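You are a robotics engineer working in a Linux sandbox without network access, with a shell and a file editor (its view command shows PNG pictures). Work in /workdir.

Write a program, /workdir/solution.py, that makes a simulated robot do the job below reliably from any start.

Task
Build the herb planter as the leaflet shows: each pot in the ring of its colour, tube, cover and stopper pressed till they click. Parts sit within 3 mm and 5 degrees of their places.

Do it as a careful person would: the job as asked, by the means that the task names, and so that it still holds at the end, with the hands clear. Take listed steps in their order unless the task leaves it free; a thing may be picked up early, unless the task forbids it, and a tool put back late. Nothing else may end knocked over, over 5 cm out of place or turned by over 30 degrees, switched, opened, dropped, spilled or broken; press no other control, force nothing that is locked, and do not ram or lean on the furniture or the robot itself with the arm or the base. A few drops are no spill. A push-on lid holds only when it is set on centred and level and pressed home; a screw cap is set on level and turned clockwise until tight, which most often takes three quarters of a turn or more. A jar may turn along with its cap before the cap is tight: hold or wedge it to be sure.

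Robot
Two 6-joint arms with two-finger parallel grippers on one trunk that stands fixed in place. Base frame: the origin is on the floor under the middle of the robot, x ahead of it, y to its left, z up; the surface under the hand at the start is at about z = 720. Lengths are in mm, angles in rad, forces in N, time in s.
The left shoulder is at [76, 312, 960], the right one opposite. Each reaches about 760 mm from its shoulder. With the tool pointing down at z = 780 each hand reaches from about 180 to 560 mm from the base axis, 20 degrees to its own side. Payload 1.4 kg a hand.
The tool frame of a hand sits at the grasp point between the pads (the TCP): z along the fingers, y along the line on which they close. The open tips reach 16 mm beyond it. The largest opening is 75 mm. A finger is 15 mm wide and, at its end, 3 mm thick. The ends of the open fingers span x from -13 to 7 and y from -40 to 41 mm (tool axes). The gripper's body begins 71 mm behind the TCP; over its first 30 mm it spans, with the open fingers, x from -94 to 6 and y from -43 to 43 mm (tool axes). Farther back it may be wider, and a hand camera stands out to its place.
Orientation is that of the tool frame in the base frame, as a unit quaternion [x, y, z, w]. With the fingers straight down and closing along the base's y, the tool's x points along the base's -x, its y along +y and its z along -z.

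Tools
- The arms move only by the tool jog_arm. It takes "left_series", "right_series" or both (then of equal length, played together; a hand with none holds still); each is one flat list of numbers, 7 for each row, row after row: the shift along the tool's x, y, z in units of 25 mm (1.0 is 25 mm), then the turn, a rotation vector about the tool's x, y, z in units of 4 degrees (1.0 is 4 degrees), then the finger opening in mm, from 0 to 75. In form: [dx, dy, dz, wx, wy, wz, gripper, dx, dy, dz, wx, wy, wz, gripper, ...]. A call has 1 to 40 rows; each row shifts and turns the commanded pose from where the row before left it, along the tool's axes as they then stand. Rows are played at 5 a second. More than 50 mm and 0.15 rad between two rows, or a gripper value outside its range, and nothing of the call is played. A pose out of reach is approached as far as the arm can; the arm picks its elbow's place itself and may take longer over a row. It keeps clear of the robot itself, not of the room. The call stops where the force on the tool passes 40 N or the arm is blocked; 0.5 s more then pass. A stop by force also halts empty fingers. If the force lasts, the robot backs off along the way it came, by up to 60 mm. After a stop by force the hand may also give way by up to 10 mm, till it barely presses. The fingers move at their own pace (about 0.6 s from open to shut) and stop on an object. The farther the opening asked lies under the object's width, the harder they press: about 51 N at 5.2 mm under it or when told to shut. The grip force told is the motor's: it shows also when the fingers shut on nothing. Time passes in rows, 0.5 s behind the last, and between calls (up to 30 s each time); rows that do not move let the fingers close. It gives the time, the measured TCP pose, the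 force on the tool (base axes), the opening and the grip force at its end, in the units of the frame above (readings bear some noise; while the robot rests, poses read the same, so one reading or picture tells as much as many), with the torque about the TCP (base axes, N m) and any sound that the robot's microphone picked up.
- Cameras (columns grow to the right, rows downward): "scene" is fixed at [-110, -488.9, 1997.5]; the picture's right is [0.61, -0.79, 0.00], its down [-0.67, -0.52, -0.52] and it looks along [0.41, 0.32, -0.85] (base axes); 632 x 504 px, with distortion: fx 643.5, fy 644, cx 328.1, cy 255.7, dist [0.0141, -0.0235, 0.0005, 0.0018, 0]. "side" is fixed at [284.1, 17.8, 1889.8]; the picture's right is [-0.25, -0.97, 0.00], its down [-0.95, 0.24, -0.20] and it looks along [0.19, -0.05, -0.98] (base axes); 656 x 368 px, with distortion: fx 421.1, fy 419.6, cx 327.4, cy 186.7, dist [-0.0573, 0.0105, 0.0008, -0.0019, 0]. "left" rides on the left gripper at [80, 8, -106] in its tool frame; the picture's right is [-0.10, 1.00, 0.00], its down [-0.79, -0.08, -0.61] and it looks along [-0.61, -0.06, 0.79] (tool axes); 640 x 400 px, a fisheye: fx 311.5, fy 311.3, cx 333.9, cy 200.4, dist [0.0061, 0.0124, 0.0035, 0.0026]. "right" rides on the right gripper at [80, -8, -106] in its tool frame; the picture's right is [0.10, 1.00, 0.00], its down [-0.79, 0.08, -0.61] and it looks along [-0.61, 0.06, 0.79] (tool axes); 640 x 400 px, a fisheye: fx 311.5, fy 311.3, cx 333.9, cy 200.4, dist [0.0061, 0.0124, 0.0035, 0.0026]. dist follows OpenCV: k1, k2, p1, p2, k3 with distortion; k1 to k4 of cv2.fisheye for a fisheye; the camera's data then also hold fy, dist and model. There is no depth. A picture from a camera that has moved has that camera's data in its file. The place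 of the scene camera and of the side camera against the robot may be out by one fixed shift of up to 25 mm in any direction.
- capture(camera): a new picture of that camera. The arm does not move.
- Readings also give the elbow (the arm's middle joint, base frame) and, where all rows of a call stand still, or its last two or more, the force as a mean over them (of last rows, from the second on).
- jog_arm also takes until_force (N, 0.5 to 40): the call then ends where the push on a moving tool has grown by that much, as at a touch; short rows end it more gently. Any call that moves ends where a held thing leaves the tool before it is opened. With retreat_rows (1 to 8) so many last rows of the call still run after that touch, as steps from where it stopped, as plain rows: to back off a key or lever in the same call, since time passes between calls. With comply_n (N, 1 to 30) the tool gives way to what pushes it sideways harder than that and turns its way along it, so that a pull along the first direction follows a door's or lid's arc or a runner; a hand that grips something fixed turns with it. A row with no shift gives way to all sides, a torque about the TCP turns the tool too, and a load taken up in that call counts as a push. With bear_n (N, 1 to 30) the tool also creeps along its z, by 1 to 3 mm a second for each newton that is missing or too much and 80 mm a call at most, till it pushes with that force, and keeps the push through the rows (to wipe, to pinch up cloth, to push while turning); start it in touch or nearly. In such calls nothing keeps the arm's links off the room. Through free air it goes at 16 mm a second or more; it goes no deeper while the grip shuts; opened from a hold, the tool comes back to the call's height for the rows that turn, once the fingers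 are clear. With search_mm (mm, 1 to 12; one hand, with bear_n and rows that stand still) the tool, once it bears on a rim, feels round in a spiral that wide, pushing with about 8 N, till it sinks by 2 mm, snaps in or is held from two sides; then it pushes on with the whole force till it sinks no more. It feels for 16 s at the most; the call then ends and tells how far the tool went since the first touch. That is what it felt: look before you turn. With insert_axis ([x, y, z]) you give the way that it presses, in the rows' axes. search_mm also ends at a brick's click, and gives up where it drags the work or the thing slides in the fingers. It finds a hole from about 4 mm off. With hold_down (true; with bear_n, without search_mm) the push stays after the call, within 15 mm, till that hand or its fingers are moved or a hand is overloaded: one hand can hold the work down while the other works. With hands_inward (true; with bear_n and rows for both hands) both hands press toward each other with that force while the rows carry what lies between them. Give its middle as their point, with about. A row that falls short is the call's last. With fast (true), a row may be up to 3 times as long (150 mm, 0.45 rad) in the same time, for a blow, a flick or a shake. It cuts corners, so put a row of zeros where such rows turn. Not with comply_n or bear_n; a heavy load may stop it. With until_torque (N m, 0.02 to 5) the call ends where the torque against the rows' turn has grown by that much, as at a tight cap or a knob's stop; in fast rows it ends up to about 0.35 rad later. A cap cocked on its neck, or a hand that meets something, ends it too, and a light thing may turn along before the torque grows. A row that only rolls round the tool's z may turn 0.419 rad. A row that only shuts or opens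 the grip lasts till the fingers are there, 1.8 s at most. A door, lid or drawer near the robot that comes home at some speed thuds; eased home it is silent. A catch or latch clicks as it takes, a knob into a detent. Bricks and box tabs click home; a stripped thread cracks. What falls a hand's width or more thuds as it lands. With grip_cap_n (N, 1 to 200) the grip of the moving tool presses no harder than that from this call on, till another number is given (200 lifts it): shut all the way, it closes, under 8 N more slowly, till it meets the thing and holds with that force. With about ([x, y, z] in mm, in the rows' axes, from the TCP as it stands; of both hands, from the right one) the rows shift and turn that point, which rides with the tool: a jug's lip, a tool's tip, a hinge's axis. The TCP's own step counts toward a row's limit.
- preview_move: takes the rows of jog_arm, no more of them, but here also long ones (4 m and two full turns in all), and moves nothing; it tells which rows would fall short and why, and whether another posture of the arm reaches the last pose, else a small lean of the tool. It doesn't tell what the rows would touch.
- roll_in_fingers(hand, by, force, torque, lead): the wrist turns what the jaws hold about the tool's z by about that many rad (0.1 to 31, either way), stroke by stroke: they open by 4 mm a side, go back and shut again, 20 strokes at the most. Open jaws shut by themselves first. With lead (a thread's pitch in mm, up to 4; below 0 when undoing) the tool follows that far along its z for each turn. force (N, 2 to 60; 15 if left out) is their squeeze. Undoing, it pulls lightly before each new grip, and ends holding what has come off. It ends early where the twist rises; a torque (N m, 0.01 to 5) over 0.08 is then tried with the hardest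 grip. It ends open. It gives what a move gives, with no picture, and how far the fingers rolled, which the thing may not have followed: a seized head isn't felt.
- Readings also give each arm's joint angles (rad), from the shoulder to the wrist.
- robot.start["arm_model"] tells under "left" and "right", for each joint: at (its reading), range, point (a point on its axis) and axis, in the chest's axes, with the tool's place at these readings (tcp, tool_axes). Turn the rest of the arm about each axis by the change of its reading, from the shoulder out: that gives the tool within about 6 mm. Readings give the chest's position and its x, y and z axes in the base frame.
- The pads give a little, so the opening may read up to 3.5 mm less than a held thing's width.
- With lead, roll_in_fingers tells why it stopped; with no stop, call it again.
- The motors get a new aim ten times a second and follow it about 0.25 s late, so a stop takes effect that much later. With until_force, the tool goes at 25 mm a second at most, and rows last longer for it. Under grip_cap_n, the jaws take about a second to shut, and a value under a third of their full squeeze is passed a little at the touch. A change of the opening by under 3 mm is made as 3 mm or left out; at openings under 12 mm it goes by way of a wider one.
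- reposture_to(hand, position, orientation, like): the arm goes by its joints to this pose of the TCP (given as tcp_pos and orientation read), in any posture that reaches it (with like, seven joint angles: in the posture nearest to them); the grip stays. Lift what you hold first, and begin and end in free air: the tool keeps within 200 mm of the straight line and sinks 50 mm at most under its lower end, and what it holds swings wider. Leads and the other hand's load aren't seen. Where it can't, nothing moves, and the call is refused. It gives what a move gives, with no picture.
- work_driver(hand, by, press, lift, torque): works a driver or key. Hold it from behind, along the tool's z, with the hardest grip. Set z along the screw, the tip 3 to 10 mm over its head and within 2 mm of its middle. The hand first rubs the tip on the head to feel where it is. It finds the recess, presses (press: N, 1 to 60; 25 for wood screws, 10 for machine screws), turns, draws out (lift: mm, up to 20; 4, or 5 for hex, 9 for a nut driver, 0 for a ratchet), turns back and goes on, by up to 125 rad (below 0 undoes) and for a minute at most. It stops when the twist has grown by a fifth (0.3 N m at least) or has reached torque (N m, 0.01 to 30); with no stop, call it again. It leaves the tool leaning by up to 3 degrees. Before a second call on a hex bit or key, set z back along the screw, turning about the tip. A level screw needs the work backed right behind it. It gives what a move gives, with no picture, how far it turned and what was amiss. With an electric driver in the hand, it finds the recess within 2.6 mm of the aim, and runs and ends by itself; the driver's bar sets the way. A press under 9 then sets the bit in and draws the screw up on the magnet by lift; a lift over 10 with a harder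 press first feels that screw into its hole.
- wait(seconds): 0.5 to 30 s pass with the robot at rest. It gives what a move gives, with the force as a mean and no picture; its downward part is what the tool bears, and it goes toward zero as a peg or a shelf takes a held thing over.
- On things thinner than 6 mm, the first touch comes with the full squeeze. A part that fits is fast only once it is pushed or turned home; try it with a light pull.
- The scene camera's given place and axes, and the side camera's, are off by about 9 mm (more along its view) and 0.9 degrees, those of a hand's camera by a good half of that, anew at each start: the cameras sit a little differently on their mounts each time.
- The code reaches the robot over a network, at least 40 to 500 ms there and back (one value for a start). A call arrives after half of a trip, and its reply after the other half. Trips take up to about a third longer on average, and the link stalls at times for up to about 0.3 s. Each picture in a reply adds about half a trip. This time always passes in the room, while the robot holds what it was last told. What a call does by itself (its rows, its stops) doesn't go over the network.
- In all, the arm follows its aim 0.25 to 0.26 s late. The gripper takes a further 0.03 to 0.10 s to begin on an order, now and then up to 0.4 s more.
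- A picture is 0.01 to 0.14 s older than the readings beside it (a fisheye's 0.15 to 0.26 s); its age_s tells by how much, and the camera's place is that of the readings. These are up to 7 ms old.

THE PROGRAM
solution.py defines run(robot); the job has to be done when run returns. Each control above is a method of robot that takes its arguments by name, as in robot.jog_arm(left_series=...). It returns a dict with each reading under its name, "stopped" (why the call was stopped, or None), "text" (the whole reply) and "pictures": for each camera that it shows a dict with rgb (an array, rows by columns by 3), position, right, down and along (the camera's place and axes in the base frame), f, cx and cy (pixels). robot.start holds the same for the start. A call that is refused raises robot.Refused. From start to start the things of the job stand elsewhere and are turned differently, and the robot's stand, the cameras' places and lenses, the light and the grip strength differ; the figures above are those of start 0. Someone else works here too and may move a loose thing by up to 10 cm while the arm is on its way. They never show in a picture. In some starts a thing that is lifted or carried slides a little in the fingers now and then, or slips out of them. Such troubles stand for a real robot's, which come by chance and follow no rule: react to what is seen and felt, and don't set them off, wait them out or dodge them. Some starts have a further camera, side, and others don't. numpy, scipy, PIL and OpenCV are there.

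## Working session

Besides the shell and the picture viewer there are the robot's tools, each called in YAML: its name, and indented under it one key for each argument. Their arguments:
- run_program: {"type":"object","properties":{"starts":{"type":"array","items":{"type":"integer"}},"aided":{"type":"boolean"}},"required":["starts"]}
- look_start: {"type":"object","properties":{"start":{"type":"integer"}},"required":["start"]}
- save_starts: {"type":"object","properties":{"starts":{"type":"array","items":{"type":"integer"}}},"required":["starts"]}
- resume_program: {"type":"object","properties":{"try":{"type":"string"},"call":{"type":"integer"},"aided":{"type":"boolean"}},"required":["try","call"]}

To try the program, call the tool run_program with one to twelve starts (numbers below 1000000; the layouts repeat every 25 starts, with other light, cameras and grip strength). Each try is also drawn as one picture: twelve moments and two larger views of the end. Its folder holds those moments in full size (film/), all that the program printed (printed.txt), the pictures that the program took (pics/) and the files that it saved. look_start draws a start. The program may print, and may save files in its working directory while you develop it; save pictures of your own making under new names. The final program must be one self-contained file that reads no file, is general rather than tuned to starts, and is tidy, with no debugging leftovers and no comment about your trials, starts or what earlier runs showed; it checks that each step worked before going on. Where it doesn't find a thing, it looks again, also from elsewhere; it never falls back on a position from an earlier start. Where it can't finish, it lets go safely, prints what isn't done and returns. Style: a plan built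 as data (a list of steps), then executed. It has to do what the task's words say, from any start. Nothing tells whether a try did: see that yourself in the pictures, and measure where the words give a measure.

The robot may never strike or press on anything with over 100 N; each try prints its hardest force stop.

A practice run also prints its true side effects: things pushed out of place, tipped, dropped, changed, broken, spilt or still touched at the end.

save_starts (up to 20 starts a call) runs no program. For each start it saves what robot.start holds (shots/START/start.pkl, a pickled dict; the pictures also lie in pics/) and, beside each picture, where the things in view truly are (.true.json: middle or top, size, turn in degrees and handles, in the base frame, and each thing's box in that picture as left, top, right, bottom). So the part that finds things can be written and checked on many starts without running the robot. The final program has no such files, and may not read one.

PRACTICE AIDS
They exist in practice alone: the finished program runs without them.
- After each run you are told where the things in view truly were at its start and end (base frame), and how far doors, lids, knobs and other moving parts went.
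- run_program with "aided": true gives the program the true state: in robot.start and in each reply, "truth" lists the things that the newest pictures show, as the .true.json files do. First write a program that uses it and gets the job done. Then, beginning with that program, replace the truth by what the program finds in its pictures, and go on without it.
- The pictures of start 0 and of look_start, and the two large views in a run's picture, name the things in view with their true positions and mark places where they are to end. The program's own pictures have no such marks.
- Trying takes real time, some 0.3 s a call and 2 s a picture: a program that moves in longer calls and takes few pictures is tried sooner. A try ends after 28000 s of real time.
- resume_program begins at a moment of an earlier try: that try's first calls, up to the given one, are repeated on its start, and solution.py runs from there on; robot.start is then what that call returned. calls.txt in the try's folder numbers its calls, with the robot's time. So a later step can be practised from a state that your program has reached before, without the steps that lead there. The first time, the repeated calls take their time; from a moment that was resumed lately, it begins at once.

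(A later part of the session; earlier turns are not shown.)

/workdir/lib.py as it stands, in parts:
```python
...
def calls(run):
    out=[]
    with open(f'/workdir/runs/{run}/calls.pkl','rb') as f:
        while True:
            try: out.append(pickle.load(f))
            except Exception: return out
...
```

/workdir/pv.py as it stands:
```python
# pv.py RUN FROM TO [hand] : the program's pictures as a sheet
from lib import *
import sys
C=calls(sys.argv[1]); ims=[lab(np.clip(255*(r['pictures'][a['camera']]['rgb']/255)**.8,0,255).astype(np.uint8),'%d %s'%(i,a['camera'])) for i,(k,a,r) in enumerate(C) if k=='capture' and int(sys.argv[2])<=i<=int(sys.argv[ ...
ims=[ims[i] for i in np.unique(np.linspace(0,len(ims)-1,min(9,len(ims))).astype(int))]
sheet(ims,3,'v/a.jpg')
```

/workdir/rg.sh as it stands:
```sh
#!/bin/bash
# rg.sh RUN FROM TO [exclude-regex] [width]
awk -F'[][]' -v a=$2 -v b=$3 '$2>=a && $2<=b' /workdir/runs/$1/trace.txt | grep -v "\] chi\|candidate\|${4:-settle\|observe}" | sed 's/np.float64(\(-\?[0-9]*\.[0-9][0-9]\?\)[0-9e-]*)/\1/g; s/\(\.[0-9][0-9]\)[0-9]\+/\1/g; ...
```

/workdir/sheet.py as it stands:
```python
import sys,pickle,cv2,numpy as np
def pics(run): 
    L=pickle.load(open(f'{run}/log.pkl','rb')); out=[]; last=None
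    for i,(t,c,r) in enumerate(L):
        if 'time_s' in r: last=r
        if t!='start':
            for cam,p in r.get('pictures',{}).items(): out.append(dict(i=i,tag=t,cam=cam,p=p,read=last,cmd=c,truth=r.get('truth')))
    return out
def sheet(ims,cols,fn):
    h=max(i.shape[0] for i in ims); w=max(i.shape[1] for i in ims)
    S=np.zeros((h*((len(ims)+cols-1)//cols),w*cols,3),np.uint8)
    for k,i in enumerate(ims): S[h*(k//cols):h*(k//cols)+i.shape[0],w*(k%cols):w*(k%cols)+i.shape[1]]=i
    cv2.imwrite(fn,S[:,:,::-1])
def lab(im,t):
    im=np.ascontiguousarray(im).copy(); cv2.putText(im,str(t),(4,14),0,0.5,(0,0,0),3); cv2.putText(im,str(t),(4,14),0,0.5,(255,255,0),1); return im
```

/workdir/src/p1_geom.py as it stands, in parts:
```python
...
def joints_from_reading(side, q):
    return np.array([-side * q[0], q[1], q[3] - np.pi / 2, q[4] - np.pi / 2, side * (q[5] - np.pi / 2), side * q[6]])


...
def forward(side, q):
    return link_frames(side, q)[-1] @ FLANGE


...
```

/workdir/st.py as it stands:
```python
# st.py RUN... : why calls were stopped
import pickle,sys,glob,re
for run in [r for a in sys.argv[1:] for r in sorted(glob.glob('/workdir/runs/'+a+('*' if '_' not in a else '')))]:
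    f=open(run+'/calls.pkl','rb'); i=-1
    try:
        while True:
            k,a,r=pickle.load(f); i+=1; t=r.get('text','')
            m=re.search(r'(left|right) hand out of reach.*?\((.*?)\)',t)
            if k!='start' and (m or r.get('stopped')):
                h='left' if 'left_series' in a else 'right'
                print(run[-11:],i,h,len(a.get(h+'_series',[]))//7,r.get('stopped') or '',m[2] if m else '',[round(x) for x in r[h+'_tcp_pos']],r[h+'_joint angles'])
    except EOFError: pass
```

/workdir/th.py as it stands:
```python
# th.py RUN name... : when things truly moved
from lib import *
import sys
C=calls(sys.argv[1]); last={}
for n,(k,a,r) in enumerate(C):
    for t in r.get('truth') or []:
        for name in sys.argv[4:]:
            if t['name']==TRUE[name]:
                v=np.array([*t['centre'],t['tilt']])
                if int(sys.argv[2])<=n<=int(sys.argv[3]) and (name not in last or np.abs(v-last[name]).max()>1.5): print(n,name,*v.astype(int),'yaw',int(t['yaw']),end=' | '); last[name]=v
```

run_program:
  starts: [16,17,18,19,21,22,24,9]
  aided: true

```text
start 16: the program ran to its end; ended at 2845 s after 1585 calls; force stops 0; side effects: none; picture: runs/028_start16/film.png
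truly, at the start (base frame, mm): teal planter middle [541.0, -6.0, 755.0], turned -89.0 degrees; planter deck middle [360.0, -329.0, 751.0], turned 121.0 degrees; basil pot middle [525.0, 391.0, 778.0], turned 82.0 degrees; purple basil pot middle [596.0, 332.0, 777.0], turned 175.0 degrees; oregano pot middle [332.0, 289.0, 776.0], turned 53.0 degrees; level float middle [513.0, -311.0, 779.0], turned -93.0 degrees; gauge tube middle [554.0, -364.0, 745.0], turned -142.0 degrees; gauge cover middle [548.0, -251.0, 747.0], turned -32.0 degrees; filler stopper middle [453.0, 348.0, 741.0], turned 100.0 degrees; herb pot board middle [465.0, 291.0, 725.0], turned -91.0 degrees; planter parts board middle [433.0, -297.0, 734.0], turned -93.0 degrees; red towel middle [499.0, 552.0, 742.0], its own corners [[456.0, 447.0, 746.0], [588.0, 487.0, 723.0], [509.0, 514.0, 780.0], [400.0, 660.0, 723.0]], 19% lying open
truly, at the end (base frame, mm): teal planter middle [361.0, -3.0, 755.0], turned -89.0 degrees; planter deck middle [361.0, -3.0, 803.0], turned -88.0 degrees; basil pot middle [323.0, 32.0, 822.0], turned 95.0 degrees; purple basil pot middle [346.0, -23.0, 799.0], turned 161.0 degrees; oregano pot middle [349.0, -91.0, 798.0], turned 13.0 degrees; level float middle [381.0, 98.0, 790.0], turned 47.0 degrees; gauge tube middle [380.0, 97.0, 780.0], turned -60.0 degrees; gauge cover middle [380.0, 97.0, 838.0], turned 112.0 degrees; filler stopper middle [330.0, 96.0, 800.0], turned -107.0 degrees; planter parts board middle [433.0, -297.0, 734.0], turned -93.0 degrees; herb pot board middle [465.0, 291.0, 725.0], turned -91.0 degrees; red towel middle [499.0, 552.0, 742.0], its own corners [[456.0, 447.0, 746.0], [588.0, 487.0, 723.0], [509.0, 514.0, 780.0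], [400.0, 660.0, 723.0]], 19% lying open
check that the deck still lies flat: the planter is not to be seen
check that the deck still lies flat: the planter is not to be seen
check that the deck still lies flat: the planter is not to be seen
check that the deck still lies flat: the planter is not to be seen
check that the deck still lies flat: the planter is not to be seen
check that the deck still lies flat: the planter is not to be seen
check that the deck still lies flat: the planter is not to be seen
check that the deck still lies flat: the planter is not to be seen
Not done: check that the deck still lies flat; check that the pots still sit

start 17: the program ran to its end; ended at 994 s after 685 calls; force stops 0; side effects: none; picture: runs/028_start17/film.png
truly, at the start (base frame, mm): teal planter middle [600.0, -52.0, 755.0], turned -88.0 degrees; planter deck middle [362.0, -249.0, 749.0], turned 92.0 degrees; basil pot middle [498.0, 133.0, 778.0], turned 86.0 degrees; purple basil pot middle [410.0, 130.0, 777.0], turned 127.0 degrees; oregano pot middle [604.0, 300.0, 776.0], turned 108.0 degrees; level float middle [571.0, -346.0, 779.0], turned -85.0 degrees; gauge tube middle [509.0, -273.0, 745.0], turned -4.0 degrees; gauge cover middle [508.0, -381.0, 747.0], turned -5.0 degrees; filler stopper middle [457.0, 265.0, 741.0], turned -123.0 degrees; herb pot board middle [505.0, 240.0, 725.0], turned -90.0 degrees; planter parts board middle [491.0, -343.0, 734.0], turned -85.0 degrees; red towel middle [549.0, 502.0, 742.0], its own corners [[506.0, 397.0, 746.0], [638.0, 437.0, 723.0], [559.0, 464.0, 780.0], [450.0, 609.0, 723.0]], 19% lying open
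truly, at the end (base frame, mm): teal planter middle [402.0, -58.0, 755.0], turned -86.0 degrees; planter deck middle [402.0, -58.0, 803.0], turned -87.0 degrees; basil pot middle [383.0, -11.0, 800.0], turned -18.0 degrees; purple basil pot middle [388.0, -78.0, 799.0], turned 98.0 degrees; oregano pot middle [390.0, -144.0, 798.0], turned 51.0 degrees; level float middle [417.0, 43.0, 790.0], turned -48.0 degrees; gauge tube middle [418.0, 43.0, 780.0], turned -56.0 degrees; gauge cover middle [418.0, 43.0, 838.0], turned -148.0 degrees; filler stopper middle [368.0, 40.0, 800.0], turned 168.0 degrees; planter parts board middle [491.0, -343.0, 734.0], turned -85.0 degrees; red towel middle [549.0, 502.0, 742.0], its own corners [[506.0, 397.0, 746.0], [638.0, 437.0, 723.0], [559.0, 464.0, 780.0], [450.0, 609.0, 723.0]], 19% lying open; herb pot board middle [505.0, 240.0, 725.0], turned -90.0 degrees
The planter is built.

start 18: the program ran to its end; ended at 1253 s after 904 calls; force stops 0; side effects: none; picture: runs/028_start18/film.png
truly, at the start (base frame, mm): teal planter middle [546.0, -13.0, 755.0], turned -90.0 degrees; planter deck middle [341.0, -218.0, 751.0], turned -84.0 degrees; basil pot middle [406.0, 285.0, 778.0], turned -14.0 degrees; purple basil pot middle [372.0, 175.0, 777.0], turned -104.0 degrees; oregano pot middle [404.0, 372.0, 776.0], turned -18.0 degrees; level float middle [535.0, -300.0, 779.0], turned -90.0 degrees; gauge tube middle [433.0, -404.0, 745.0], turned 120.0 degrees; gauge cover middle [465.0, -263.0, 747.0], turned 151.0 degrees; filler stopper middle [588.0, 322.0, 741.0], turned -114.0 degrees; herb pot board middle [451.0, 278.0, 725.0], turned -90.0 degrees; planter parts board middle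 [455.0, -290.0, 734.0], turned -90.0 degrees; red towel middle [499.0, 552.0, 742.0], its own corners [[456.0, 447.0, 746.0], [588.0, 487.0, 723.0], [509.0, 514.0, 780.0], [400.0, 659.0, 723.0]], 19% lying open
truly, at the end (base frame, mm): teal planter middle [369.0, -13.0, 755.0], turned -91.0 degrees; planter deck middle [370.0, -13.0, 803.0], turned -91.0 degrees; basil pot middle [354.0, 34.0, 800.0], turned -105.0 degrees; purple basil pot middle [353.0, -31.0, 799.0], turned 170.0 degrees; oregano pot middle [353.0, -98.0, 798.0], turned -96.0 degrees; level float middle [394.0, 86.0, 790.0], turned -58.0 degrees; gauge tube middle [393.0, 86.0, 780.0], turned 87.0 degrees; gauge cover middle [393.0, 86.0, 838.0], turned -63.0 degrees; filler stopper middle [343.0, 87.0, 800.0], turned -70.0 degrees; herb pot board middle [451.0, 278.0, 725.0], turned -90.0 degrees; planter parts board middle [455.0, -290.0, 734.0], turned -90.0 degrees; red towel middle [499.0, 552.0, 742.0], its own corners [[456.0, 447.0, 746.0], [588.0, 487.0, 723.0], [509.0, 514.0, 780.0], [400.0, 659.0, 723.0]], 19% lying open
press the tube in: the right arm was stopped on its way
set the yellow pot in its ring: the left arm was stopped on its way
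The planter is built.

start 19: the program ran to its end; ended at 2977 s after 1530 calls; force stops 0; side effects: none; picture: runs/028_start19/film.png
truly, at the start (base frame, mm): teal planter middle [538.0, -57.0, 755.0], turned -92.0 degrees; planter deck middle [381.0, -407.0, 751.0], turned 99.0 degrees; basil pot middle [585.0, 331.0, 778.0], turned -7.0 degrees; purple basil pot middle [444.0, 184.0, 777.0], turned -86.0 degrees; oregano pot middle [558.0, 226.0, 776.0], turned -167.0 degrees; level float middle [518.0, -351.0, 779.0], turned -88.0 degrees; gauge tube middle [504.0, -444.0, 744.0], turned 179.0 degrees; gauge cover middle [579.0, -240.0, 747.0], turned -76.0 degrees; filler stopper middle [380.0, 352.0, 741.0], turned 117.0 degrees; herb pot board middle [453.0, 241.0, 725.0], turned -90.0 degrees; planter parts board middle [437.0, -344.0, 734.0], turned -88.0 degrees; red towel middle [499.0, 502.0, 742.0], its own corners [[456.0, 397.0, 746.0], [588.0, 437.0, 723.0], [509.0, 464.0, 780.0], [400.0, 610.0, 723.0]], 19% lying open
truly, at the end (base frame, mm): teal planter middle [382.0, -40.0, 755.0], turned -91.0 degrees; planter deck middle [383.0, -40.0, 803.0], turned -91.0 degrees; basil pot middle [369.0, 9.0, 800.0], turned 5.0 degrees; purple basil pot middle [367.0, -58.0, 799.0], turned -119.0 degrees; oregano pot middle [366.0, -125.0, 798.0], turned 164.0 degrees; level float middle [407.0, 59.0, 790.0], turned -10.0 degrees; gauge tube middle [407.0, 60.0, 780.0], turned -37.0 degrees; gauge cover middle [407.0, 60.0, 838.0], turned -120.0 degrees; filler stopper middle [357.0, 61.0, 800.0], turned -154.0 degrees; planter parts board middle [437.0, -344.0, 734.0], turned -88.0 degrees; red towel middle [499.0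, 502.0, 742.0], its own corners [[456.0, 397.0, 746.0], [588.0, 437.0, 723.0], [509.0, 464.0, 780.0], [400.0, 610.0, 723.0]], 19% lying open; herb pot board middle [453.0, 241.0, 725.0], turned -90.0 degrees
check that the deck still lies flat: the planter is not to be seen
check that the deck still lies flat: the planter is not to be seen
check that the deck still lies flat: the planter is not to be seen
check that the deck still lies flat: the planter is not to be seen
check that the deck still lies flat: the planter is not to be seen
check that the deck still lies flat: the planter is not to be seen
check that the deck still lies flat: the planter is not to be seen
check that the deck still lies flat: the planter is not to be seen
Not done: check that the deck still lies flat; check that the pots still sit

start 21: the program ran to its end; ended at 1255 s after 782 calls; force stops 0; side effects: none; picture: runs/028_start21/film.png
truly, at the start (base frame, mm): teal planter middle [591.0, 34.0, 755.0], turned -8.0 degrees; planter deck middle [469.0, -378.0, 751.0], turned -94.0 degrees; basil pot middle [506.0, 262.0, 778.0], turned 139.0 degrees; purple basil pot middle [548.0, 176.0, 777.0], turned 77.0 degrees; oregano pot middle [391.0, 153.0, 776.0], turned -43.0 degrees; level float middle [628.0, -399.0, 779.0], turned -94.0 degrees; gauge tube middle [671.0, -372.0, 745.0], turned -10.0 degrees; gauge cover middle [564.0, -343.0, 747.0], turned 45.0 degrees; filler stopper middle [415.0, 348.0, 741.0], turned 67.0 degrees; planter parts board middle [549.0, -383.0, 734.0], turned -94.0 degrees
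truly, at the end (base frame, mm): teal planter middle [425.0, -44.0, 755.0], turned -88.0 degrees; planter deck middle [426.0, -44.0, 803.0], turned -88.0 degrees; basil pot middle [409.0, 3.0, 800.0], turned 20.0 degrees; purple basil pot middle [412.0, -64.0, 799.0], turned 34.0 degrees; oregano pot middle [413.0, -130.0, 798.0], turned -117.0 degrees; level float middle [445.0, 56.0, 790.0], turned -61.0 degrees; gauge tube middle [445.0, 56.0, 780.0], turned 107.0 degrees; gauge cover middle [445.0, 56.0, 838.0], turned -175.0 degrees; filler stopper middle [395.0, 55.0, 800.0], turned -66.0 degrees; herb pot board middle [525.0, 281.0, 725.0], turned -88.0 degrees; planter parts board middle [549.0, -383.0, 734.0], turned -94.0 degrees; red towel middle [599.0, 552.0, 742.0], its own corners [[556.0, 447.0, 746.0], [688.0, 487.0, 723.0], [609.0, 514.0, 780.0], [500.0, 659.0, 723.0]], 19% lying open
The planter is built.

start 22: the program ran to its end; ended at 2507 s after 1288 calls; force stops 0; side effects: none; picture: runs/028_start22/film.png
truly, at the start (base frame, mm): teal planter middle [562.0, -2.0, 755.0], turned -89.0 degrees; planter deck middle [380.0, -307.0, 751.0], turned -89.0 degrees; basil pot middle [507.0, 253.0, 778.0], turned -180.0 degrees; purple basil pot middle [430.0, 175.0, 777.0], turned -171.0 degrees; oregano pot middle [384.0, 280.0, 776.0], turned 88.0 degrees; level float middle [540.0, -315.0, 779.0], turned -89.0 degrees; gauge tube middle [570.0, -178.0, 745.0], turned 112.0 degrees; gauge cover middle [476.0, -184.0, 747.0], turned -4.0 degrees; filler stopper middle [571.0, 300.0, 741.0], turned -180.0 degrees; planter parts board middle [460.0, -306.0, 734.0], turned -89.0 degrees; herb pot board middle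 [455.0, 290.0, 725.0], turned -90.0 degrees; red towel middle [499.0, 552.0, 742.0], its own corners [[456.0, 447.0, 746.0], [587.0, 487.0, 723.0], [509.0, 514.0, 780.0], [400.0, 660.0, 723.0]], 19% lying open
truly, at the end (base frame, mm): teal planter middle [379.0, -10.0, 755.0], turned -91.0 degrees; planter deck middle [379.0, -11.0, 803.0], turned -91.0 degrees; basil pot middle [365.0, 37.0, 800.0], turned 94.0 degrees; purple basil pot middle [362.0, -30.0, 799.0], turned 167.0 degrees; oregano pot middle [360.0, -97.0, 798.0], turned 77.0 degrees; level float middle [404.0, 89.0, 790.0], turned -38.0 degrees; gauge tube middle [403.0, 89.0, 780.0], turned 106.0 degrees; gauge cover middle [403.0, 89.0, 838.0], turned -14.0 degrees; filler stopper middle [353.0, 90.0, 800.0], turned -152.0 degrees; planter parts board middle [462.0, -306.0, 734.0], turned -89.0 degrees; herb pot board middle [455.0, 290.0, 725.0], turned -90.0 degrees; red towel middle [499.0, 552.0, 742.0], its own corners [[456.0, 447.0, 746.0], [587.0, 487.0, 723.0], [509.0, 514.0, 780.0], [400.0, 660.0, 723.0]], 19% lying open
check that the deck still lies flat: the deck is not to be seen
check that the deck still lies flat: the deck is not to be seen
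check that the deck still lies flat: the deck is not to be seen
check that the deck still lies flat: the deck is not before the fingers
The planter is built.

start 24: the program ran to its end; ended at 1417 s after 958 calls; force stops 0; side effects: none; picture: runs/028_start24/film.png
truly, at the start (base frame, mm): teal planter middle [545.0, 1.0, 755.0], turned -84.0 degrees; planter deck middle [344.0, -239.0, 751.0], turned -88.0 degrees; basil pot middle [382.0, 165.0, 778.0], turned -116.0 degrees; purple basil pot middle [300.0, 197.0, 777.0], turned 13.0 degrees; oregano pot middle [591.0, 270.0, 776.0], turned -35.0 degrees; level float middle [525.0, -313.0, 779.0], turned -95.0 degrees; gauge tube middle [547.0, -372.0, 745.0], turned -131.0 degrees; gauge cover middle [580.0, -218.0, 747.0], turned 146.0 degrees; filler stopper middle [483.0, 274.0, 741.0], turned 6.0 degrees; herb pot board middle [457.0, 289.0, 725.0], turned -91.0 degrees; planter parts board middle [446.0, -296.0, 734.0], turned -95.0 degrees
truly, at the end (base frame, mm): teal planter middle [399.0, -12.0, 755.0], turned -88.0 degrees; planter deck middle [400.0, -13.0, 803.0], turned -88.0 degrees; basil pot middle [381.0, 34.0, 800.0], turned 103.0 degrees; purple basil pot middle [385.0, -32.0, 799.0], turned 73.0 degrees; oregano pot middle [385.0, -98.0, 798.0], turned -34.0 degrees; level float middle [419.0, 88.0, 790.0], turned -14.0 degrees; gauge tube middle [419.0, 88.0, 780.0], turned -136.0 degrees; gauge cover middle [419.0, 88.0, 838.0], turned -178.0 degrees; filler stopper middle [369.0, 87.0, 800.0], turned -7.0 degrees; planter parts board middle [446.0, -296.0, 734.0], turned -95.0 degrees; herb pot board middle [457.0, 289.0, 725.0], turned -91.0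 degrees; red towel middle [499.0, 552.0, 742.0], its own corners [[456.0, 447.0, 746.0], [588.0, 487.0, 723.0], [509.0, 514.0, 780.0], [400.0, 659.0, 723.0]], 19% lying open
draw the planter near: the planter is not before the fingers
The planter is built.

start 9: the program ran to its end; ended at 1255 s after 725 calls; force stops 0; side effects: none; picture: runs/028_start9/film.png
truly, at the start (base frame, mm): teal planter middle [544.0, -113.0, 755.0], turned -96.0 degrees; planter deck middle [368.0, -457.0, 751.0], turned -119.0 degrees; basil pot middle [531.0, 273.0, 778.0], turned 84.0 degrees; purple basil pot middle [503.0, 146.0, 777.0], turned -168.0 degrees; oregano pot middle [612.0, 101.0, 776.0], turned 153.0 degrees; level float middle [511.0, -424.0, 779.0], turned -92.0 degrees; gauge tube middle [571.0, -411.0, 745.0], turned 99.0 degrees; gauge cover middle [578.0, -319.0, 747.0], turned -129.0 degrees; filler stopper middle [358.0, 57.0, 741.0], turned -159.0 degrees; red towel middle [499.0, 452.0, 742.0], its own corners [[456.0, 347.0, 746.0], [588.0, 387.0, 723.0], [509.0, 414.0, 780.0], [400.0, 559.0, 723.0]], 19% lying open; planter parts board middle [432.0, -411.0, 734.0], turned -92.0 degrees; herb pot board middle [469.0, 183.0, 725.0], turned -90.0 degrees; proofing box lid middle [525.0, 835.0, 739.0], turned -90.0 degrees
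truly, at the end (base frame, mm): teal planter middle [393.0, -123.0, 755.0], turned -90.0 degrees; planter deck middle [392.0, -123.0, 803.0], turned -90.0 degrees; basil pot middle [376.0, -75.0, 800.0], turned -25.0 degrees; purple basil pot middle [376.0, -141.0, 799.0], turned 113.0 degrees; oregano pot middle [377.0, -210.0, 798.0], turned 123.0 degrees; level float middle [415.0, -23.0, 790.0], turned -35.0 degrees; gauge tube middle [415.0, -23.0, 780.0], turned 164.0 degrees; gauge cover middle [415.0, -23.0, 838.0], turned 178.0 degrees; filler stopper middle [365.0, -23.0, 800.0], turned 21.0 degrees; planter parts board middle [432.0, -411.0, 734.0], turned -92.0 degrees; red towel middle [499.0, 452.0, 742.0], its own corners [[456.0, 347.0, 746.0], [588.0, 387.0, 723.0], [509.0, 414.0, 780.0], [400.0, 559.0, 723.0]], 19% lying open; herb pot board middle [469.0, 183.0, 725.0], turned -90.0 degrees
The planter is built.
```

```bash
cd /workdir; export OMP_NUM_THREADS=1; python sm.py 028; python st.py 028 | cut -c1-220; grep -h "deck check" runs/02[578]*/trace.txt | awk '{print}' | cut -c1-80 | head -50
```

```text
028_start16 find@42 | draw@83 | deck@156 fr p2 | stopper@250 fl p2 | tube@391 fr H p3 | float@459 fr p1 | cover@570 fr H p3 | orange@625 fl p1 | purple@687 fl p1 | yellow@755 fl p2 | end@1585 !859:planter is not to be seen !963:planter is not to be seen !1067:planter is not to be seen !1170:planter is not to be seen !1273:planter is not to be seen !1376:planter is not to be seen !1480:planter is not to be seen !1584:planter is not to be seen | time 3553 cpu 486
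028_start17 find@42 | draw@121 | deck@156  p1 | stopper@228 fl p1 | tube@336 fr H p2 | float@422 fr p4 | cover@489 fr p1 | orange@544 fl p1 | purple@594 fl p1 | yellow@651 fl p1 | chk@660 | chk@684 | end@685 | time 1774 cpu 148
028_start18 find@42 | draw@133 | deck@166  p1 | stopper@236 fl p2 | tube@387 fr <257 left tool> !258:right arm was stopped on its w fr H p1 | float@471 fr p2 | cover@622 fr H p4 | orange@687 fl p1 | purple@742 fl p1 | yellow@869 fl <768 left tool> !769:left arm was stopped on its wa fl H p1 | chk@877 | chk@903 | end@904 | time 2095 cpu 186
028_start19 find@42 | draw@76 | deck@139 fr p1 | stopper@207 fl p2 | tube@386 fr H p5 | float@458 fr p2 | cover@541 fr p2 | orange@594 fl p1 | purple@645 fl p1 | yellow@698 fl p1 | end@1530 !802:planter is not to be seen !906:planter is not to be seen !1010:planter is not to be seen !1113:planter is not to be seen !1217:planter is not to be seen !1321:planter is not to be seen !1425:planter is not to be seen !1529:planter is not to be seen | time 3534 cpu 398
028_start21 find@41 | draw@87 | deck@152 fr p1 | stopper@259 fl P12 P20 p1 | tube@392 fr H p3 | float@468 fr p1 | cover@567 fr H p1 | orange@634 fl p1 | purple@690 fl p1 | yellow@746 fl p1 | chk@755 | chk@781 | end@782 | time 1972 cpu 146
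028_start22 find@42 | draw@86 | deck@139 fr p1 | stopper@223 fl p2 | tube@325 fr H p2 | float@391 fr p1 | cover@495 fr H p2 | orange@545 fl p1 | purple@596 fl p1 | yellow@651 fl p1 | chk@1261 fr !800:deck is not to be seen !896:deck is not to be seen !992:deck is not to be seen fr !1093:fingers fr p1 | chk@1287 | end@1288 | time 3301 cpu 263
028_start24 find@43 | draw@208 !80:fingers | deck@322 fr fl p1 | stopper@400 fl p1 | tube@573 fr H p5 | float@639 fr p1 | cover@756 fr H p1 | orange@811 fl p1 | purple@863 fl p1 | yellow@922 fl p1 | chk@931 | chk@957 | end@958 | time 2224 cpu 179
028_start9 find@42 | draw@86 | deck@145 fr p1 | stopper@223 fr p2 | tube@364 fr H p5 | float@430 fr p2 | cover@526 fr H p2 | orange@578 fl p1 | purple@631 fl p1 | yellow@691 fl p1 | chk@700 | chk@724 | end@725 | time 2001 cpu 147
028_start18 257 right 6 stopped in row 6 (right hand): the held thing left the tool; the commanded pose is now the measured one  [409, -411, 804] [-0.316, 0.548, 0.0, 1.834, 0.641, 1.381, -0.731]
028_start18 768 left 18 stopped in row 6 (left hand): the held thing left the tool; the commanded pose is now the measured one  [474, 218, 894] [0.171, 0.538, 0.0, 1.473, 0.873, 1.557, 0.175]
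[811] deck check [ 0.56 -0.16 -0.27 -0.99] 0
[857] deck check [-0.96 -1.34 -1.32 -1.7 ] 0
[1046] deck check [-0.97 -2.15 -0.25 -1.43] 0
[1004] deck check [-1.24 -2.1  -0.14 -1.  ] 0
[698] deck check [-0.01 -0.35  1.17  0.82] 0
[755] deck check [1.58 0.56 1.24 0.22] 0
[868] deck check [-0.06 -1.04  1.78  0.81] 0
[696] deck check [-1.02 -1.56 -0.79 -1.33] 0
[744] deck check [-1.89 -1.99 -0.62 -0.72] 0
[789] deck check [ 0.89 -0.46  0.47 -0.89] 0
[847] deck check [-0.53 -0.77 -0.98 -1.23] 0
[867] deck check [-0.37 -0.63 -0.6  -0.86] 0
[729] deck check [-1.81 -2.81 -1.33 -2.34] 0
[764] deck check [1.14 0.9  0.47 0.24] 0
[868] deck check [ 0.32  0.2  -0.29 -0.41] 0
[972] deck check [ 0.43  0.6  -0.33 -0.15] 0
[1076] deck check [ 0.15  0.18 -0.24 -0.21] 0
[1179] deck check [ 0.34  0.04 -0.26 -0.56] 0
[1282] deck check [ 0.22  0.06 -0.52 -0.68] 0
[1385] deck check [ 0.3   0.06 -0.43 -0.68] 0
[1489] deck check [-0.26 -0.43 -0.52 -0.69] 0
[660] deck check [ 0.94  0.62  0.24 -0.08] 0
[877] deck check [-2.47 -2.96 -1.   -1.5 ] 0
[707] deck check [ 0.45 -0.62 -0.3  -1.38] 0
[811] deck check [ 1.25  0.18 -0.45 -1.52] 0
[915] deck check [ 0.97  0.32 -0.35 -1.  ] 0
[1019] deck check [ 0.64 -0.06 -0.57 -1.27] 0
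[1122] deck check [ 0.59 -0.62 -0.44 -1.65] 0
[1226] deck check [ 0.52 -0.33 -0.52 -1.37] 0
[1330] deck check [ 0.9   0.24 -0.45 -1.11] 0
[1434] deck check [ 0.73 -0.58 -0.5  -1.81] 0
[755] deck check [ 0.01 -0.75 -0.01 -0.78] 0
[660] deck check [ 6.7  -0.72  7.08 -0.34] 0
[931] deck check [0.51 0.29 1.67 1.45] 0
[700] deck check [0.34 0.14 0.56 0.36] 0
```

```bash
cd /workdir; export OMP_NUM_THREADS=1; bash rg.sh 028_start16 570 640 "settle" 190 | head -40; python th.py 028_start16 570 1590 "orange pot" deck; echo; awk -F'[][]' '$2>=651 && $2<=705' runs/028_start22/trace.txt | cut -c1-170 | head -50
```

```text
[570] observe right {'cover': 0.74, 'tube': 0.74, 'deck': 0.93, 'stopper': 1.0}
[570] released cover [0.05 0.2 0.03] T:cover [395.0, 95.0, 838.0] y109 t0 T:tube [395.0, 95.0, 780.0] y-63 t0
[570] DONE press the cover on
[575] observe left {'orange pot': 0.86, 'purple pot': 0.94}
[579] observe left {'orange pot': 0.85, 'purple pot': 0.94}
[579] fetch orange pot left 1.39 18 [ -0.97 0. -0.26 0. 1. 0. 0.26 0. -0.97 528.52 392.07 795.78]
[583] observe left {'orange pot': 0.86, 'purple pot': 0.87}
[586] observe left {'orange pot': 0.88, 'purple pot': 0.97}
[594] observe left {'orange pot': 0.8}
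[594] take miss orange pot [ 1.18 1.52 -0.5 ] 0 room 17.7
[595] gripped 52.6 33.8
[598] observe left {'orange pot': 0.85, 'purple pot': 0.94}
[598] in hand orange pot 0.84 [-1.72 -0.01 -0.08 -0. 0.01 -0. ]
[602] observe left {'deck': 1.0, 'orange pot': 0.85, 'cover': 1.0, 'tube': 1.0, 'stopper': 0.96}
[602] in hand orange pot 0.84 [-1.62 0.17 -0.19 0. 0.01 -0. ]
[602] lookers 1
[605] observe left {'deck': 0.9, 'orange pot': 0.79, 'cover': 0.9, 'tube': 0.9, 'stopper': 0.98}
[605] in hand orange pot 0.79 [-1.33 0.23 -0.24 0. 0.01 0. ]
[612] observe left {'deck': 0.75, 'orange pot': 0.88, 'cover': 0.75, 'tube': 0.75, 'stopper': 0.87}
[612] in hand orange pot 0.88 [-0.92 0.2 -0.28 0. 0. 0. ]
[612] peck orange pot 0 bias 0.0 [-2.1 -0.01 -4.27] [-1.16 -0.56 -4.59] 0.4 [0.7, -0.4, 0.5]
[615] observe left {'deck': 0.83, 'orange pot': 0.88, 'cover': 0.83, 'tube': 0.83, 'stopper': 0.88}
[615] in hand orange pot 0.87 [-0.53 0.14 -0.27 0. -0. -0. ]
[615] further [ 1.01 -11.51 0.3 ] [0.4, 0.5, 0.1]
[617] home orange pot 0 [ 0.99 16.14 0.18] [0.4, -0.3, 0.5]
[619] home orange pot 0 [0.9 2.99 0.09] [0.8, 0.6, 0.8]
[620] observe left {'deck': 0.79, 'orange pot': 0.95, 'cover': 0.79, 'tube': 0.79, 'stopper': 0.85}
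[620] in hand orange pot 0.95 [-0.83 0.03 -0.15 0. -0. -0. ]
[620] before release orange pot [0.31 2.26 0.44]
[625] observe left {'deck': 0.95, 'orange pot': 0.85, 'cover': 0.78, 'tube': 0.78, 'stopper': 0.91}
[625] released orange pot [0.49 1.07 0.51] T:orange pot [355.0, 43.0, 800.0] y-25 t0 T:deck [370.0, -4.0, 803.0] y-91 t0
[625] DONE set the orange pot in its ring
[629] observe left {'purple pot': 0.91, 'deck': 0.64, 'cover': 0.64, 'tube': 0.64}
[633] observe left {'purple pot': 0.89}
[633] fetch purple pot left 1.12 18 [ -0.92 0.02 -0.38 0.01 1. 0.01 0.38 0. -0.92 598.75 333.83 793.74]
[637] observe left {'purple pot': 0.86}
[640] observe left {'purple pot': 0.86}
570 deck 370 -4 803 0 yaw -91 | 570 orange pot 525 391 778 0 yaw 82 | 595 orange pot 525 389 778 0 yaw 81 | 596 orange pot 523 389 821 1 yaw 81 | 599 orange pot 351 42 871 1 yaw -24 | 600 orange pot 354 39 870 0 yaw -25 | 603 orange pot 353 40 857 1 yaw -25 | 606 orange pot 351 41 855 1 yaw -25 | 608 orange pot 353 43 855 1 yaw -25 | 610 orange pot 354 45 835 0 yaw -24 | 613 orange pot 354 44 829 0 yaw -24 | 616 orange pot 356 42 814 0 yaw -24 | 618 orange pot 355 43 801 0 yaw -24 | 675 deck 368 -3 803 0 yaw -90 | 675 orange pot 353 43 805 12 yaw 32 | 676 orange pot 353 44 800 0 yaw 33 | 744 deck 364 -4 803 0 yaw -91 | 744 orange pot 349 44 800 0 yaw 33 | 745 deck 363 -4 805 1 yaw -90 | 745 orange pot 339 39 830 17 yaw 35 | 746 deck 361 -3 803 0 yaw -88 | 746 orange pot 323 32 822 60 yaw 95 | 
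[651] chi deck 0 1 0.95
[651] chi yellow pot 0 1 0.9
[651] chi orange pot 0 0 0.82
[651] chi purple pot 0 1 0.88
[651] chi cover 0 0 0.87
[651] chi stopper 0 0 0.87
[651] observe left {'deck': 0.95, 'yellow pot': 0.9, 'orange pot': 0.82, 'purple pot': 0.88, 'cover': 0.87, 'tube': 0.87, 'stopper': 0.87}
[651] released yellow pot [0.31 1.14 0.27]  T:yellow pot [359.0, -94.0, 803.0] y68 t4  T:deck [378.0, -9.0, 808.0] y-92 t4
[651] DONE set the yellow pot in its ring
[656] chi deck 0 1 0.92
[656] chi orange pot 0 0 0.85
[656] chi purple pot 0 1 0.94
[656] chi yellow pot 0 0 1.0
[656] chi stopper 0 0 0.96
[656] observe right {'deck': 0.92, 'orange pot': 0.85, 'purple pot': 0.94, 'yellow pot': 1.0, 'stopper': 0.96}
[660] chi deck 0 5 0.93
[660] chi orange pot 0 0 0.87
[660] chi purple pot 0 1 0.91
[660] chi yellow pot 0 0 0.98
[660] chi stopper 0 2 1.0
[660] observe right {'deck': 0.93, 'orange pot': 0.87, 'purple pot': 0.91, 'yellow pot': 0.98, 'cover': 0, 'stopper': 1.0}
[660] deck check [ 6.7  -0.72  7.08 -0.34] 0
[664] chi planter 0 3 0.71
[664] chi deck 0 5 0.88
[664] chi orange pot 0 0 0.86
[664] chi purple pot 0 1 0.92
[664] chi yellow pot 0 0 0.82
[664] chi stopper 0 0 0.97
[664] observe right {'planter': 0.71, 'deck': 0.88, 'orange pot': 0.86, 'purple pot': 0.92, 'yellow pot': 0.82, 'cover': 0, 'stopper': 0.97}
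[668] chi planter 0 5 0.85
[668] chi deck 0 11 0.83
[668] chi orange pot 0 0 0.82
[668] chi purple pot 0 0 0.97
[668] chi yellow pot 0 0 0.94
[668] chi cover 0 0 0.75
[668] chi stopper 0 1 0.94
[668] observe right {'planter': 0.85, 'deck': 0.83, 'orange pot': 0.82, 'purple pot': 0.97, 'yellow pot': 0.94, 'cover': 0.75, 'tube': 0.75, 'stopper': 0.94}
[672] chi deck 0 2 0.98
[672] chi planter 0 1 0.88
[672] chi orange pot 0 0 0.86
[672] chi purple pot 0 0 0.92
[672] chi yellow pot 0 0 0.92
[672] chi cover 0 0 0.73
[672] chi stopper 0 1 1.0
[672] observe right {'deck': 0.98, 'planter': 0.88, 'orange pot': 0.86, 'purple pot': 0.92, 'yellow pot': 0.92, 'cover': 0.73, 'tube': 0.73, 'stopper': 1.0}
[676] chi orange pot 0 1 0.77
[676] chi purple pot 0 0 0.98
[676] chi yellow pot 0 0 1.0
[676] chi cover 0 0 0.83
[676] observe right {'deck': 0.83, 'orange pot': 0.77, 'purple pot': 0.98, 'yellow pot': 1.0, 'cover': 0.83, 'tube': 0.83}
```

```bash
cd /workdir; export OMP_NUM_THREADS=1; bash rg.sh 028_start16 655 760 "settle\|observe" 190 | head -40; python th.py 028_start16 655 760 "yellow pot" "purple pot";  python - <<'EOF'
from lib import *
C=calls('028_start16')
print()
for n in list(range(670,679))+list(range(734,750)):
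    k,a,r=C[n]
    if 'time_s' in r:
        T=forward(1,joints_from_reading(1,r['left_joint angles']))
        print(n,k,{x:len(v)//7 for x,v in a.items() if 'series' in x},r['left_tcp_pos'],r['left_force'],r['left_gripper_width'],T[:3,0],T[:3,2])
EOF
python pv.py 028_start16 730 750 left
```

```text
[656] take miss purple pot [-1.35 -0.06 -1.22] 0 room 20.0
[657] gripped 53.1 33.2
[660] in hand purple pot 0.82 [ 1.22 -0.1 -1.07 -0. 0.03 0. ]
[664] in hand purple pot 0.68 [ 1.39 -0.02 -1.34 0. 0.03 -0. ]
[664] lookers 1
[667] in hand purple pot 0.73 [ 1.71 -0.03 -1.72 0. 0.04 0. ]
[674] in hand purple pot 0.78 [ 0.77 0.08 -2.18 0. 0.06 0. ]
[674] peck purple pot 0 bias 0.0 [ -1.67 -0.29 -10.01] [ -1.86 -2.24 -11.45] 1.9 [0.1, 0.4, 0.8]
[677] in hand purple pot 0.75 [ 0.05 -0.1 -2.11 0. 0.08 0. ]
[677] further [ 0.6 -16.98 1.5 ] [2.1, -1.9, -1.2]
[679] home purple pot 0 [0.65 5.35 0.31] [0.5, -0.1, 1.0]
[681] home purple pot 0 [ 2.31 -0.16 0.1 ] [0.9, 0.8, 6.2]
[682] in hand purple pot 0.66 [ 0.62 -0.09 -2.24 0. 0.06 -0. ]
[682] before release purple pot [ 2.52 -1.4 0.79]
[687] released purple pot [0.62 1.12 0.21] T:purple pot [352.0, -23.0, 799.0] y176 t0 T:deck [368.0, -3.0, 803.0] y-90 t0
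[687] DONE set the purple pot in its ring
[695] fetch yellow pot left 1.39 18 [ -0.96 -0.01 -0.27 -0.01 1. 0. 0.27 0. -0.96 337. 289.64 796.38]
[708] take miss yellow pot [-0.85 0.07 0.94] 0 room 20.0
[709] gripped 53.0 32.9
[712] in hand yellow pot 0.92 [ 0.64 0.06 -0.83 0. 0.01 -0. ]
[716] in hand yellow pot 0.87 [ 0.34 0.16 -0.82 0. 0.01 -0. ]
[716] lookers 1
[720] in hand yellow pot 0.85 [ 0.38 0.12 -0.8 0. 0.01 -0. ]
[727] in hand yellow pot 0.92 [ 1.24 0.07 -0.78 0. -0. -0. ]
[727] peck yellow pot 0 bias 0.0 [-0.21 2.38 -7.94] [ 0.56 3.22 -9.44] 0.8 [1.2, -0.8, 0.7]
[730] in hand yellow pot 0.93 [ 1.45 0.08 -0.74 0. -0.01 0. ]
[730] further [ 3.64 -3.86 0.79] [-2.5, 5.2, -1.3]
[736] in hand yellow pot 0.91 [ 1.58 0.06 -0.76 0. -0.01 0. ]
[736] peck yellow pot 1 bias -1.2 [-0.62 0.37 -3.52] [ 0.2 -1.01 -5.16] 0.1 [-0.6, -0.6, 0.8]
[739] in hand yellow pot 0.89 [ 1.26 0.04 -0.93 0. -0. 0. ]
[739] further [ 0.87 -9.15 0.09] [0.4, -0.2, 0.7]
[741] home yellow pot 0 [ 2.47 20.59 0.58] [0.1, -0.7, 0.7]
[743] home yellow pot 0 [1.04 7.23 0.68] [0.4, 0.1, 0.9]
[745] home yellow pot 0 [4.65 5.1 0.64] [-4.1, 5.0, -0.6]
[747] home yellow pot 6 [3.35 0.94 0.37] [0.5, -1.8, 10.6]
[750] in hand yellow pot 0.74 [-1.28 0.12 -1.27 0. 0.04 0. ]
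[750] before release yellow pot [2.67 0.27 1.35]
[755] released yellow pot [0.85 1.98 0.32] T:yellow pot [349.0, -91.0, 798.0] y13 t0 T:deck [361.0, -3.0, 803.0] y-88 t0
[755] DONE set the yellow pot in its ring
655 purple pot 596 332 777 0 yaw 175 | 655 yellow pot 332 289 776 0 yaw 53 | 658 purple pot 593 332 817 1 yaw 175 | 661 purple pot 346 -16 859 3 yaw 176 | 662 purple pot 351 -21 860 2 yaw 175 | 665 purple pot 350 -21 857 2 yaw 175 | 668 purple pot 351 -23 858 3 yaw 175 | 671 purple pot 350 -23 856 3 yaw 175 | 672 purple pot 350 -21 832 3 yaw 175 | 675 purple pot 351 -22 827 3 yaw 176 | 678 purple pot 351 -21 808 4 yaw 176 | 679 purple pot 351 -21 806 4 yaw 176 | 680 purple pot 351 -21 800 4 yaw 176 | 684 purple pot 352 -23 799 0 yaw 176 | 710 yellow pot 335 289 825 0 yaw 53 | 713 yellow pot 350 -93 866 1 yaw 6 | 714 yellow pot 352 -96 864 1 yaw 6 | 717 yellow pot 356 -92 856 1 yaw 7 | 718 yellow pot 356 -92 854 1 yaw 7 | 721 yellow pot 357 -92 857 0 yaw 6 | 723 yellow pot 353 -90 851 1 yaw 6 | 725 yellow pot 355 -90 829 1 yaw 7 | 728 yellow pot 356 -91 833 1 yaw 7 | 731 yellow pot 358 -95 855 1 yaw 7 | 732 yellow pot 352 -93 854 0 yaw 7 | 734 yellow pot 351 -90 833 1 yaw 7 | 737 yellow pot 354 -90 830 0 yaw 7 | 740 yellow pot 354 -90 816 1 yaw 7 | 742 yellow pot 353 -89 802 1 yaw 7 | 744 purple pot 347 -23 799 0 yaw 117 | 744 yellow pot 348 -91 801 2 yaw 12 | 745 purple pot 346 -26 811 16 yaw 141 | 746 purple pot 346 -23 799 0 yaw 161 | 746 yellow pot 349 -91 798 1 yaw 13 | 
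670 jog_arm {'left_series': 5} [347.7, -16.6, 872.9] [0.1, -0.9, 0.2] 53.1 [-0.92  0.02 -0.4 ] [ 0.4   0.03 -0.92]
671 wait {} [347.7, -16.5, 872.8] [-0.1, -0.4, 1.2] 53.1 [-0.92  0.02 -0.4 ] [ 0.4   0.03 -0.92]
672 jog_arm {'left_series': 7} [348.1, -14.9, 848.2] [0.5, -0.2, 0.5] 53.1 [-0.91  0.01 -0.4 ] [ 0.4   0.02 -0.91]
673 wait {} [348.4, -15.1, 847.9] [0.1, 0.4, 0.8] 53.1 [-0.91  0.01 -0.41] [ 0.41  0.02 -0.91]
675 jog_arm {'left_series': 3} [347.0, -16.7, 843.0] [2.8, -2.8, -1.5] 53.1 [-0.91  0.01 -0.42] [ 0.42  0.02 -0.91]
676 wait {} [347.1, -16.5, 843.1] [2.1, -1.9, -1.2] 53.1 [-0.91  0.01 -0.42] [ 0.42  0.02 -0.91]
678 jog_arm {'left_series': 7} [345.6, -16.4, 822.9] [0.4, 0.1, 0.2] 53.1 [-0.9   0.01 -0.44] [ 0.44  0.02 -0.9 ]
734 jog_arm {'left_series': 7} [351.2, -78.5, 855.9] [0.7, -0.5, 1.6] 52.8 [-0.7   0.67 -0.23] [ 0.16 -0.16 -0.97]
735 wait {} [351.6, -78.8, 855.7] [-0.6, -0.6, 0.8] 52.8 [-0.7   0.67 -0.23] [ 0.17 -0.16 -0.97]
737 jog_arm {'left_series': 2} [353.3, -79.5, 852.7] [-0.4, 0.2, -0.9] 52.8 [-0.7   0.67 -0.24] [ 0.17 -0.17 -0.97]
738 wait {} [353.2, -79.0, 851.8] [0.4, -0.2, 0.7] 52.8 [-0.7   0.67 -0.23] [ 0.17 -0.17 -0.97]
740 jog_arm {'left_series': 3} [352.0, -79.8, 838.2] [1.0, -0.4, 0.7] 52.8 [-0.7   0.67 -0.24] [ 0.17 -0.17 -0.97]
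741 wait {} [352.3, -80.0, 837.9] [0.1, -0.7, 0.7] 52.8 [-0.7   0.67 -0.24] [ 0.17 -0.17 -0.97]
742 jog_arm {'left_series': 3} [352.0, -78.2, 824.7] [-0.4, -0.8, -0.2] 52.8 [-0.7   0.67 -0.24] [ 0.17 -0.17 -0.97]
743 wait {} [352.4, -78.6, 824.4] [0.4, 0.1, 0.9] 52.8 [-0.7   0.67 -0.24] [ 0.17 -0.17 -0.97]
744 jog_arm {'left_series': 4} [350.4, -82.4, 822.4] [-4.7, 5.3, -0.4] 52.6 [-0.7   0.67 -0.24] [ 0.16 -0.18 -0.97]
745 wait {} [350.6, -82.5, 822.9] [-4.1, 5.0, -0.6] 52.6 [-0.7   0.67 -0.23] [ 0.16 -0.17 -0.97]
746 jog_arm {'left_series': 8} [350.6, -81.4, 817.8] [1.5, -1.4, 10.8] 52.6 [-0.7   0.67 -0.23] [ 0.16 -0.17 -0.97]
747 wait {} [350.6, -81.4, 817.7] [0.5, -1.8, 10.6] 52.6 [-0.7   0.67 -0.23] [ 0.16 -0.17 -0.97]
748 jog_arm {'left_series': 6} [351.3, -81.8, 818.8] [0.5, -3.2, 1.5] 52.6 [-0.7   0.67 -0.24] [ 0.17 -0.18 -0.97]
749 wait {} [351.3, -81.8, 818.8] [0.5, -2.6, 1.4] 52.6 [-0.7   0.67 -0.24] [ 0.17 -0.18 -0.97]
```

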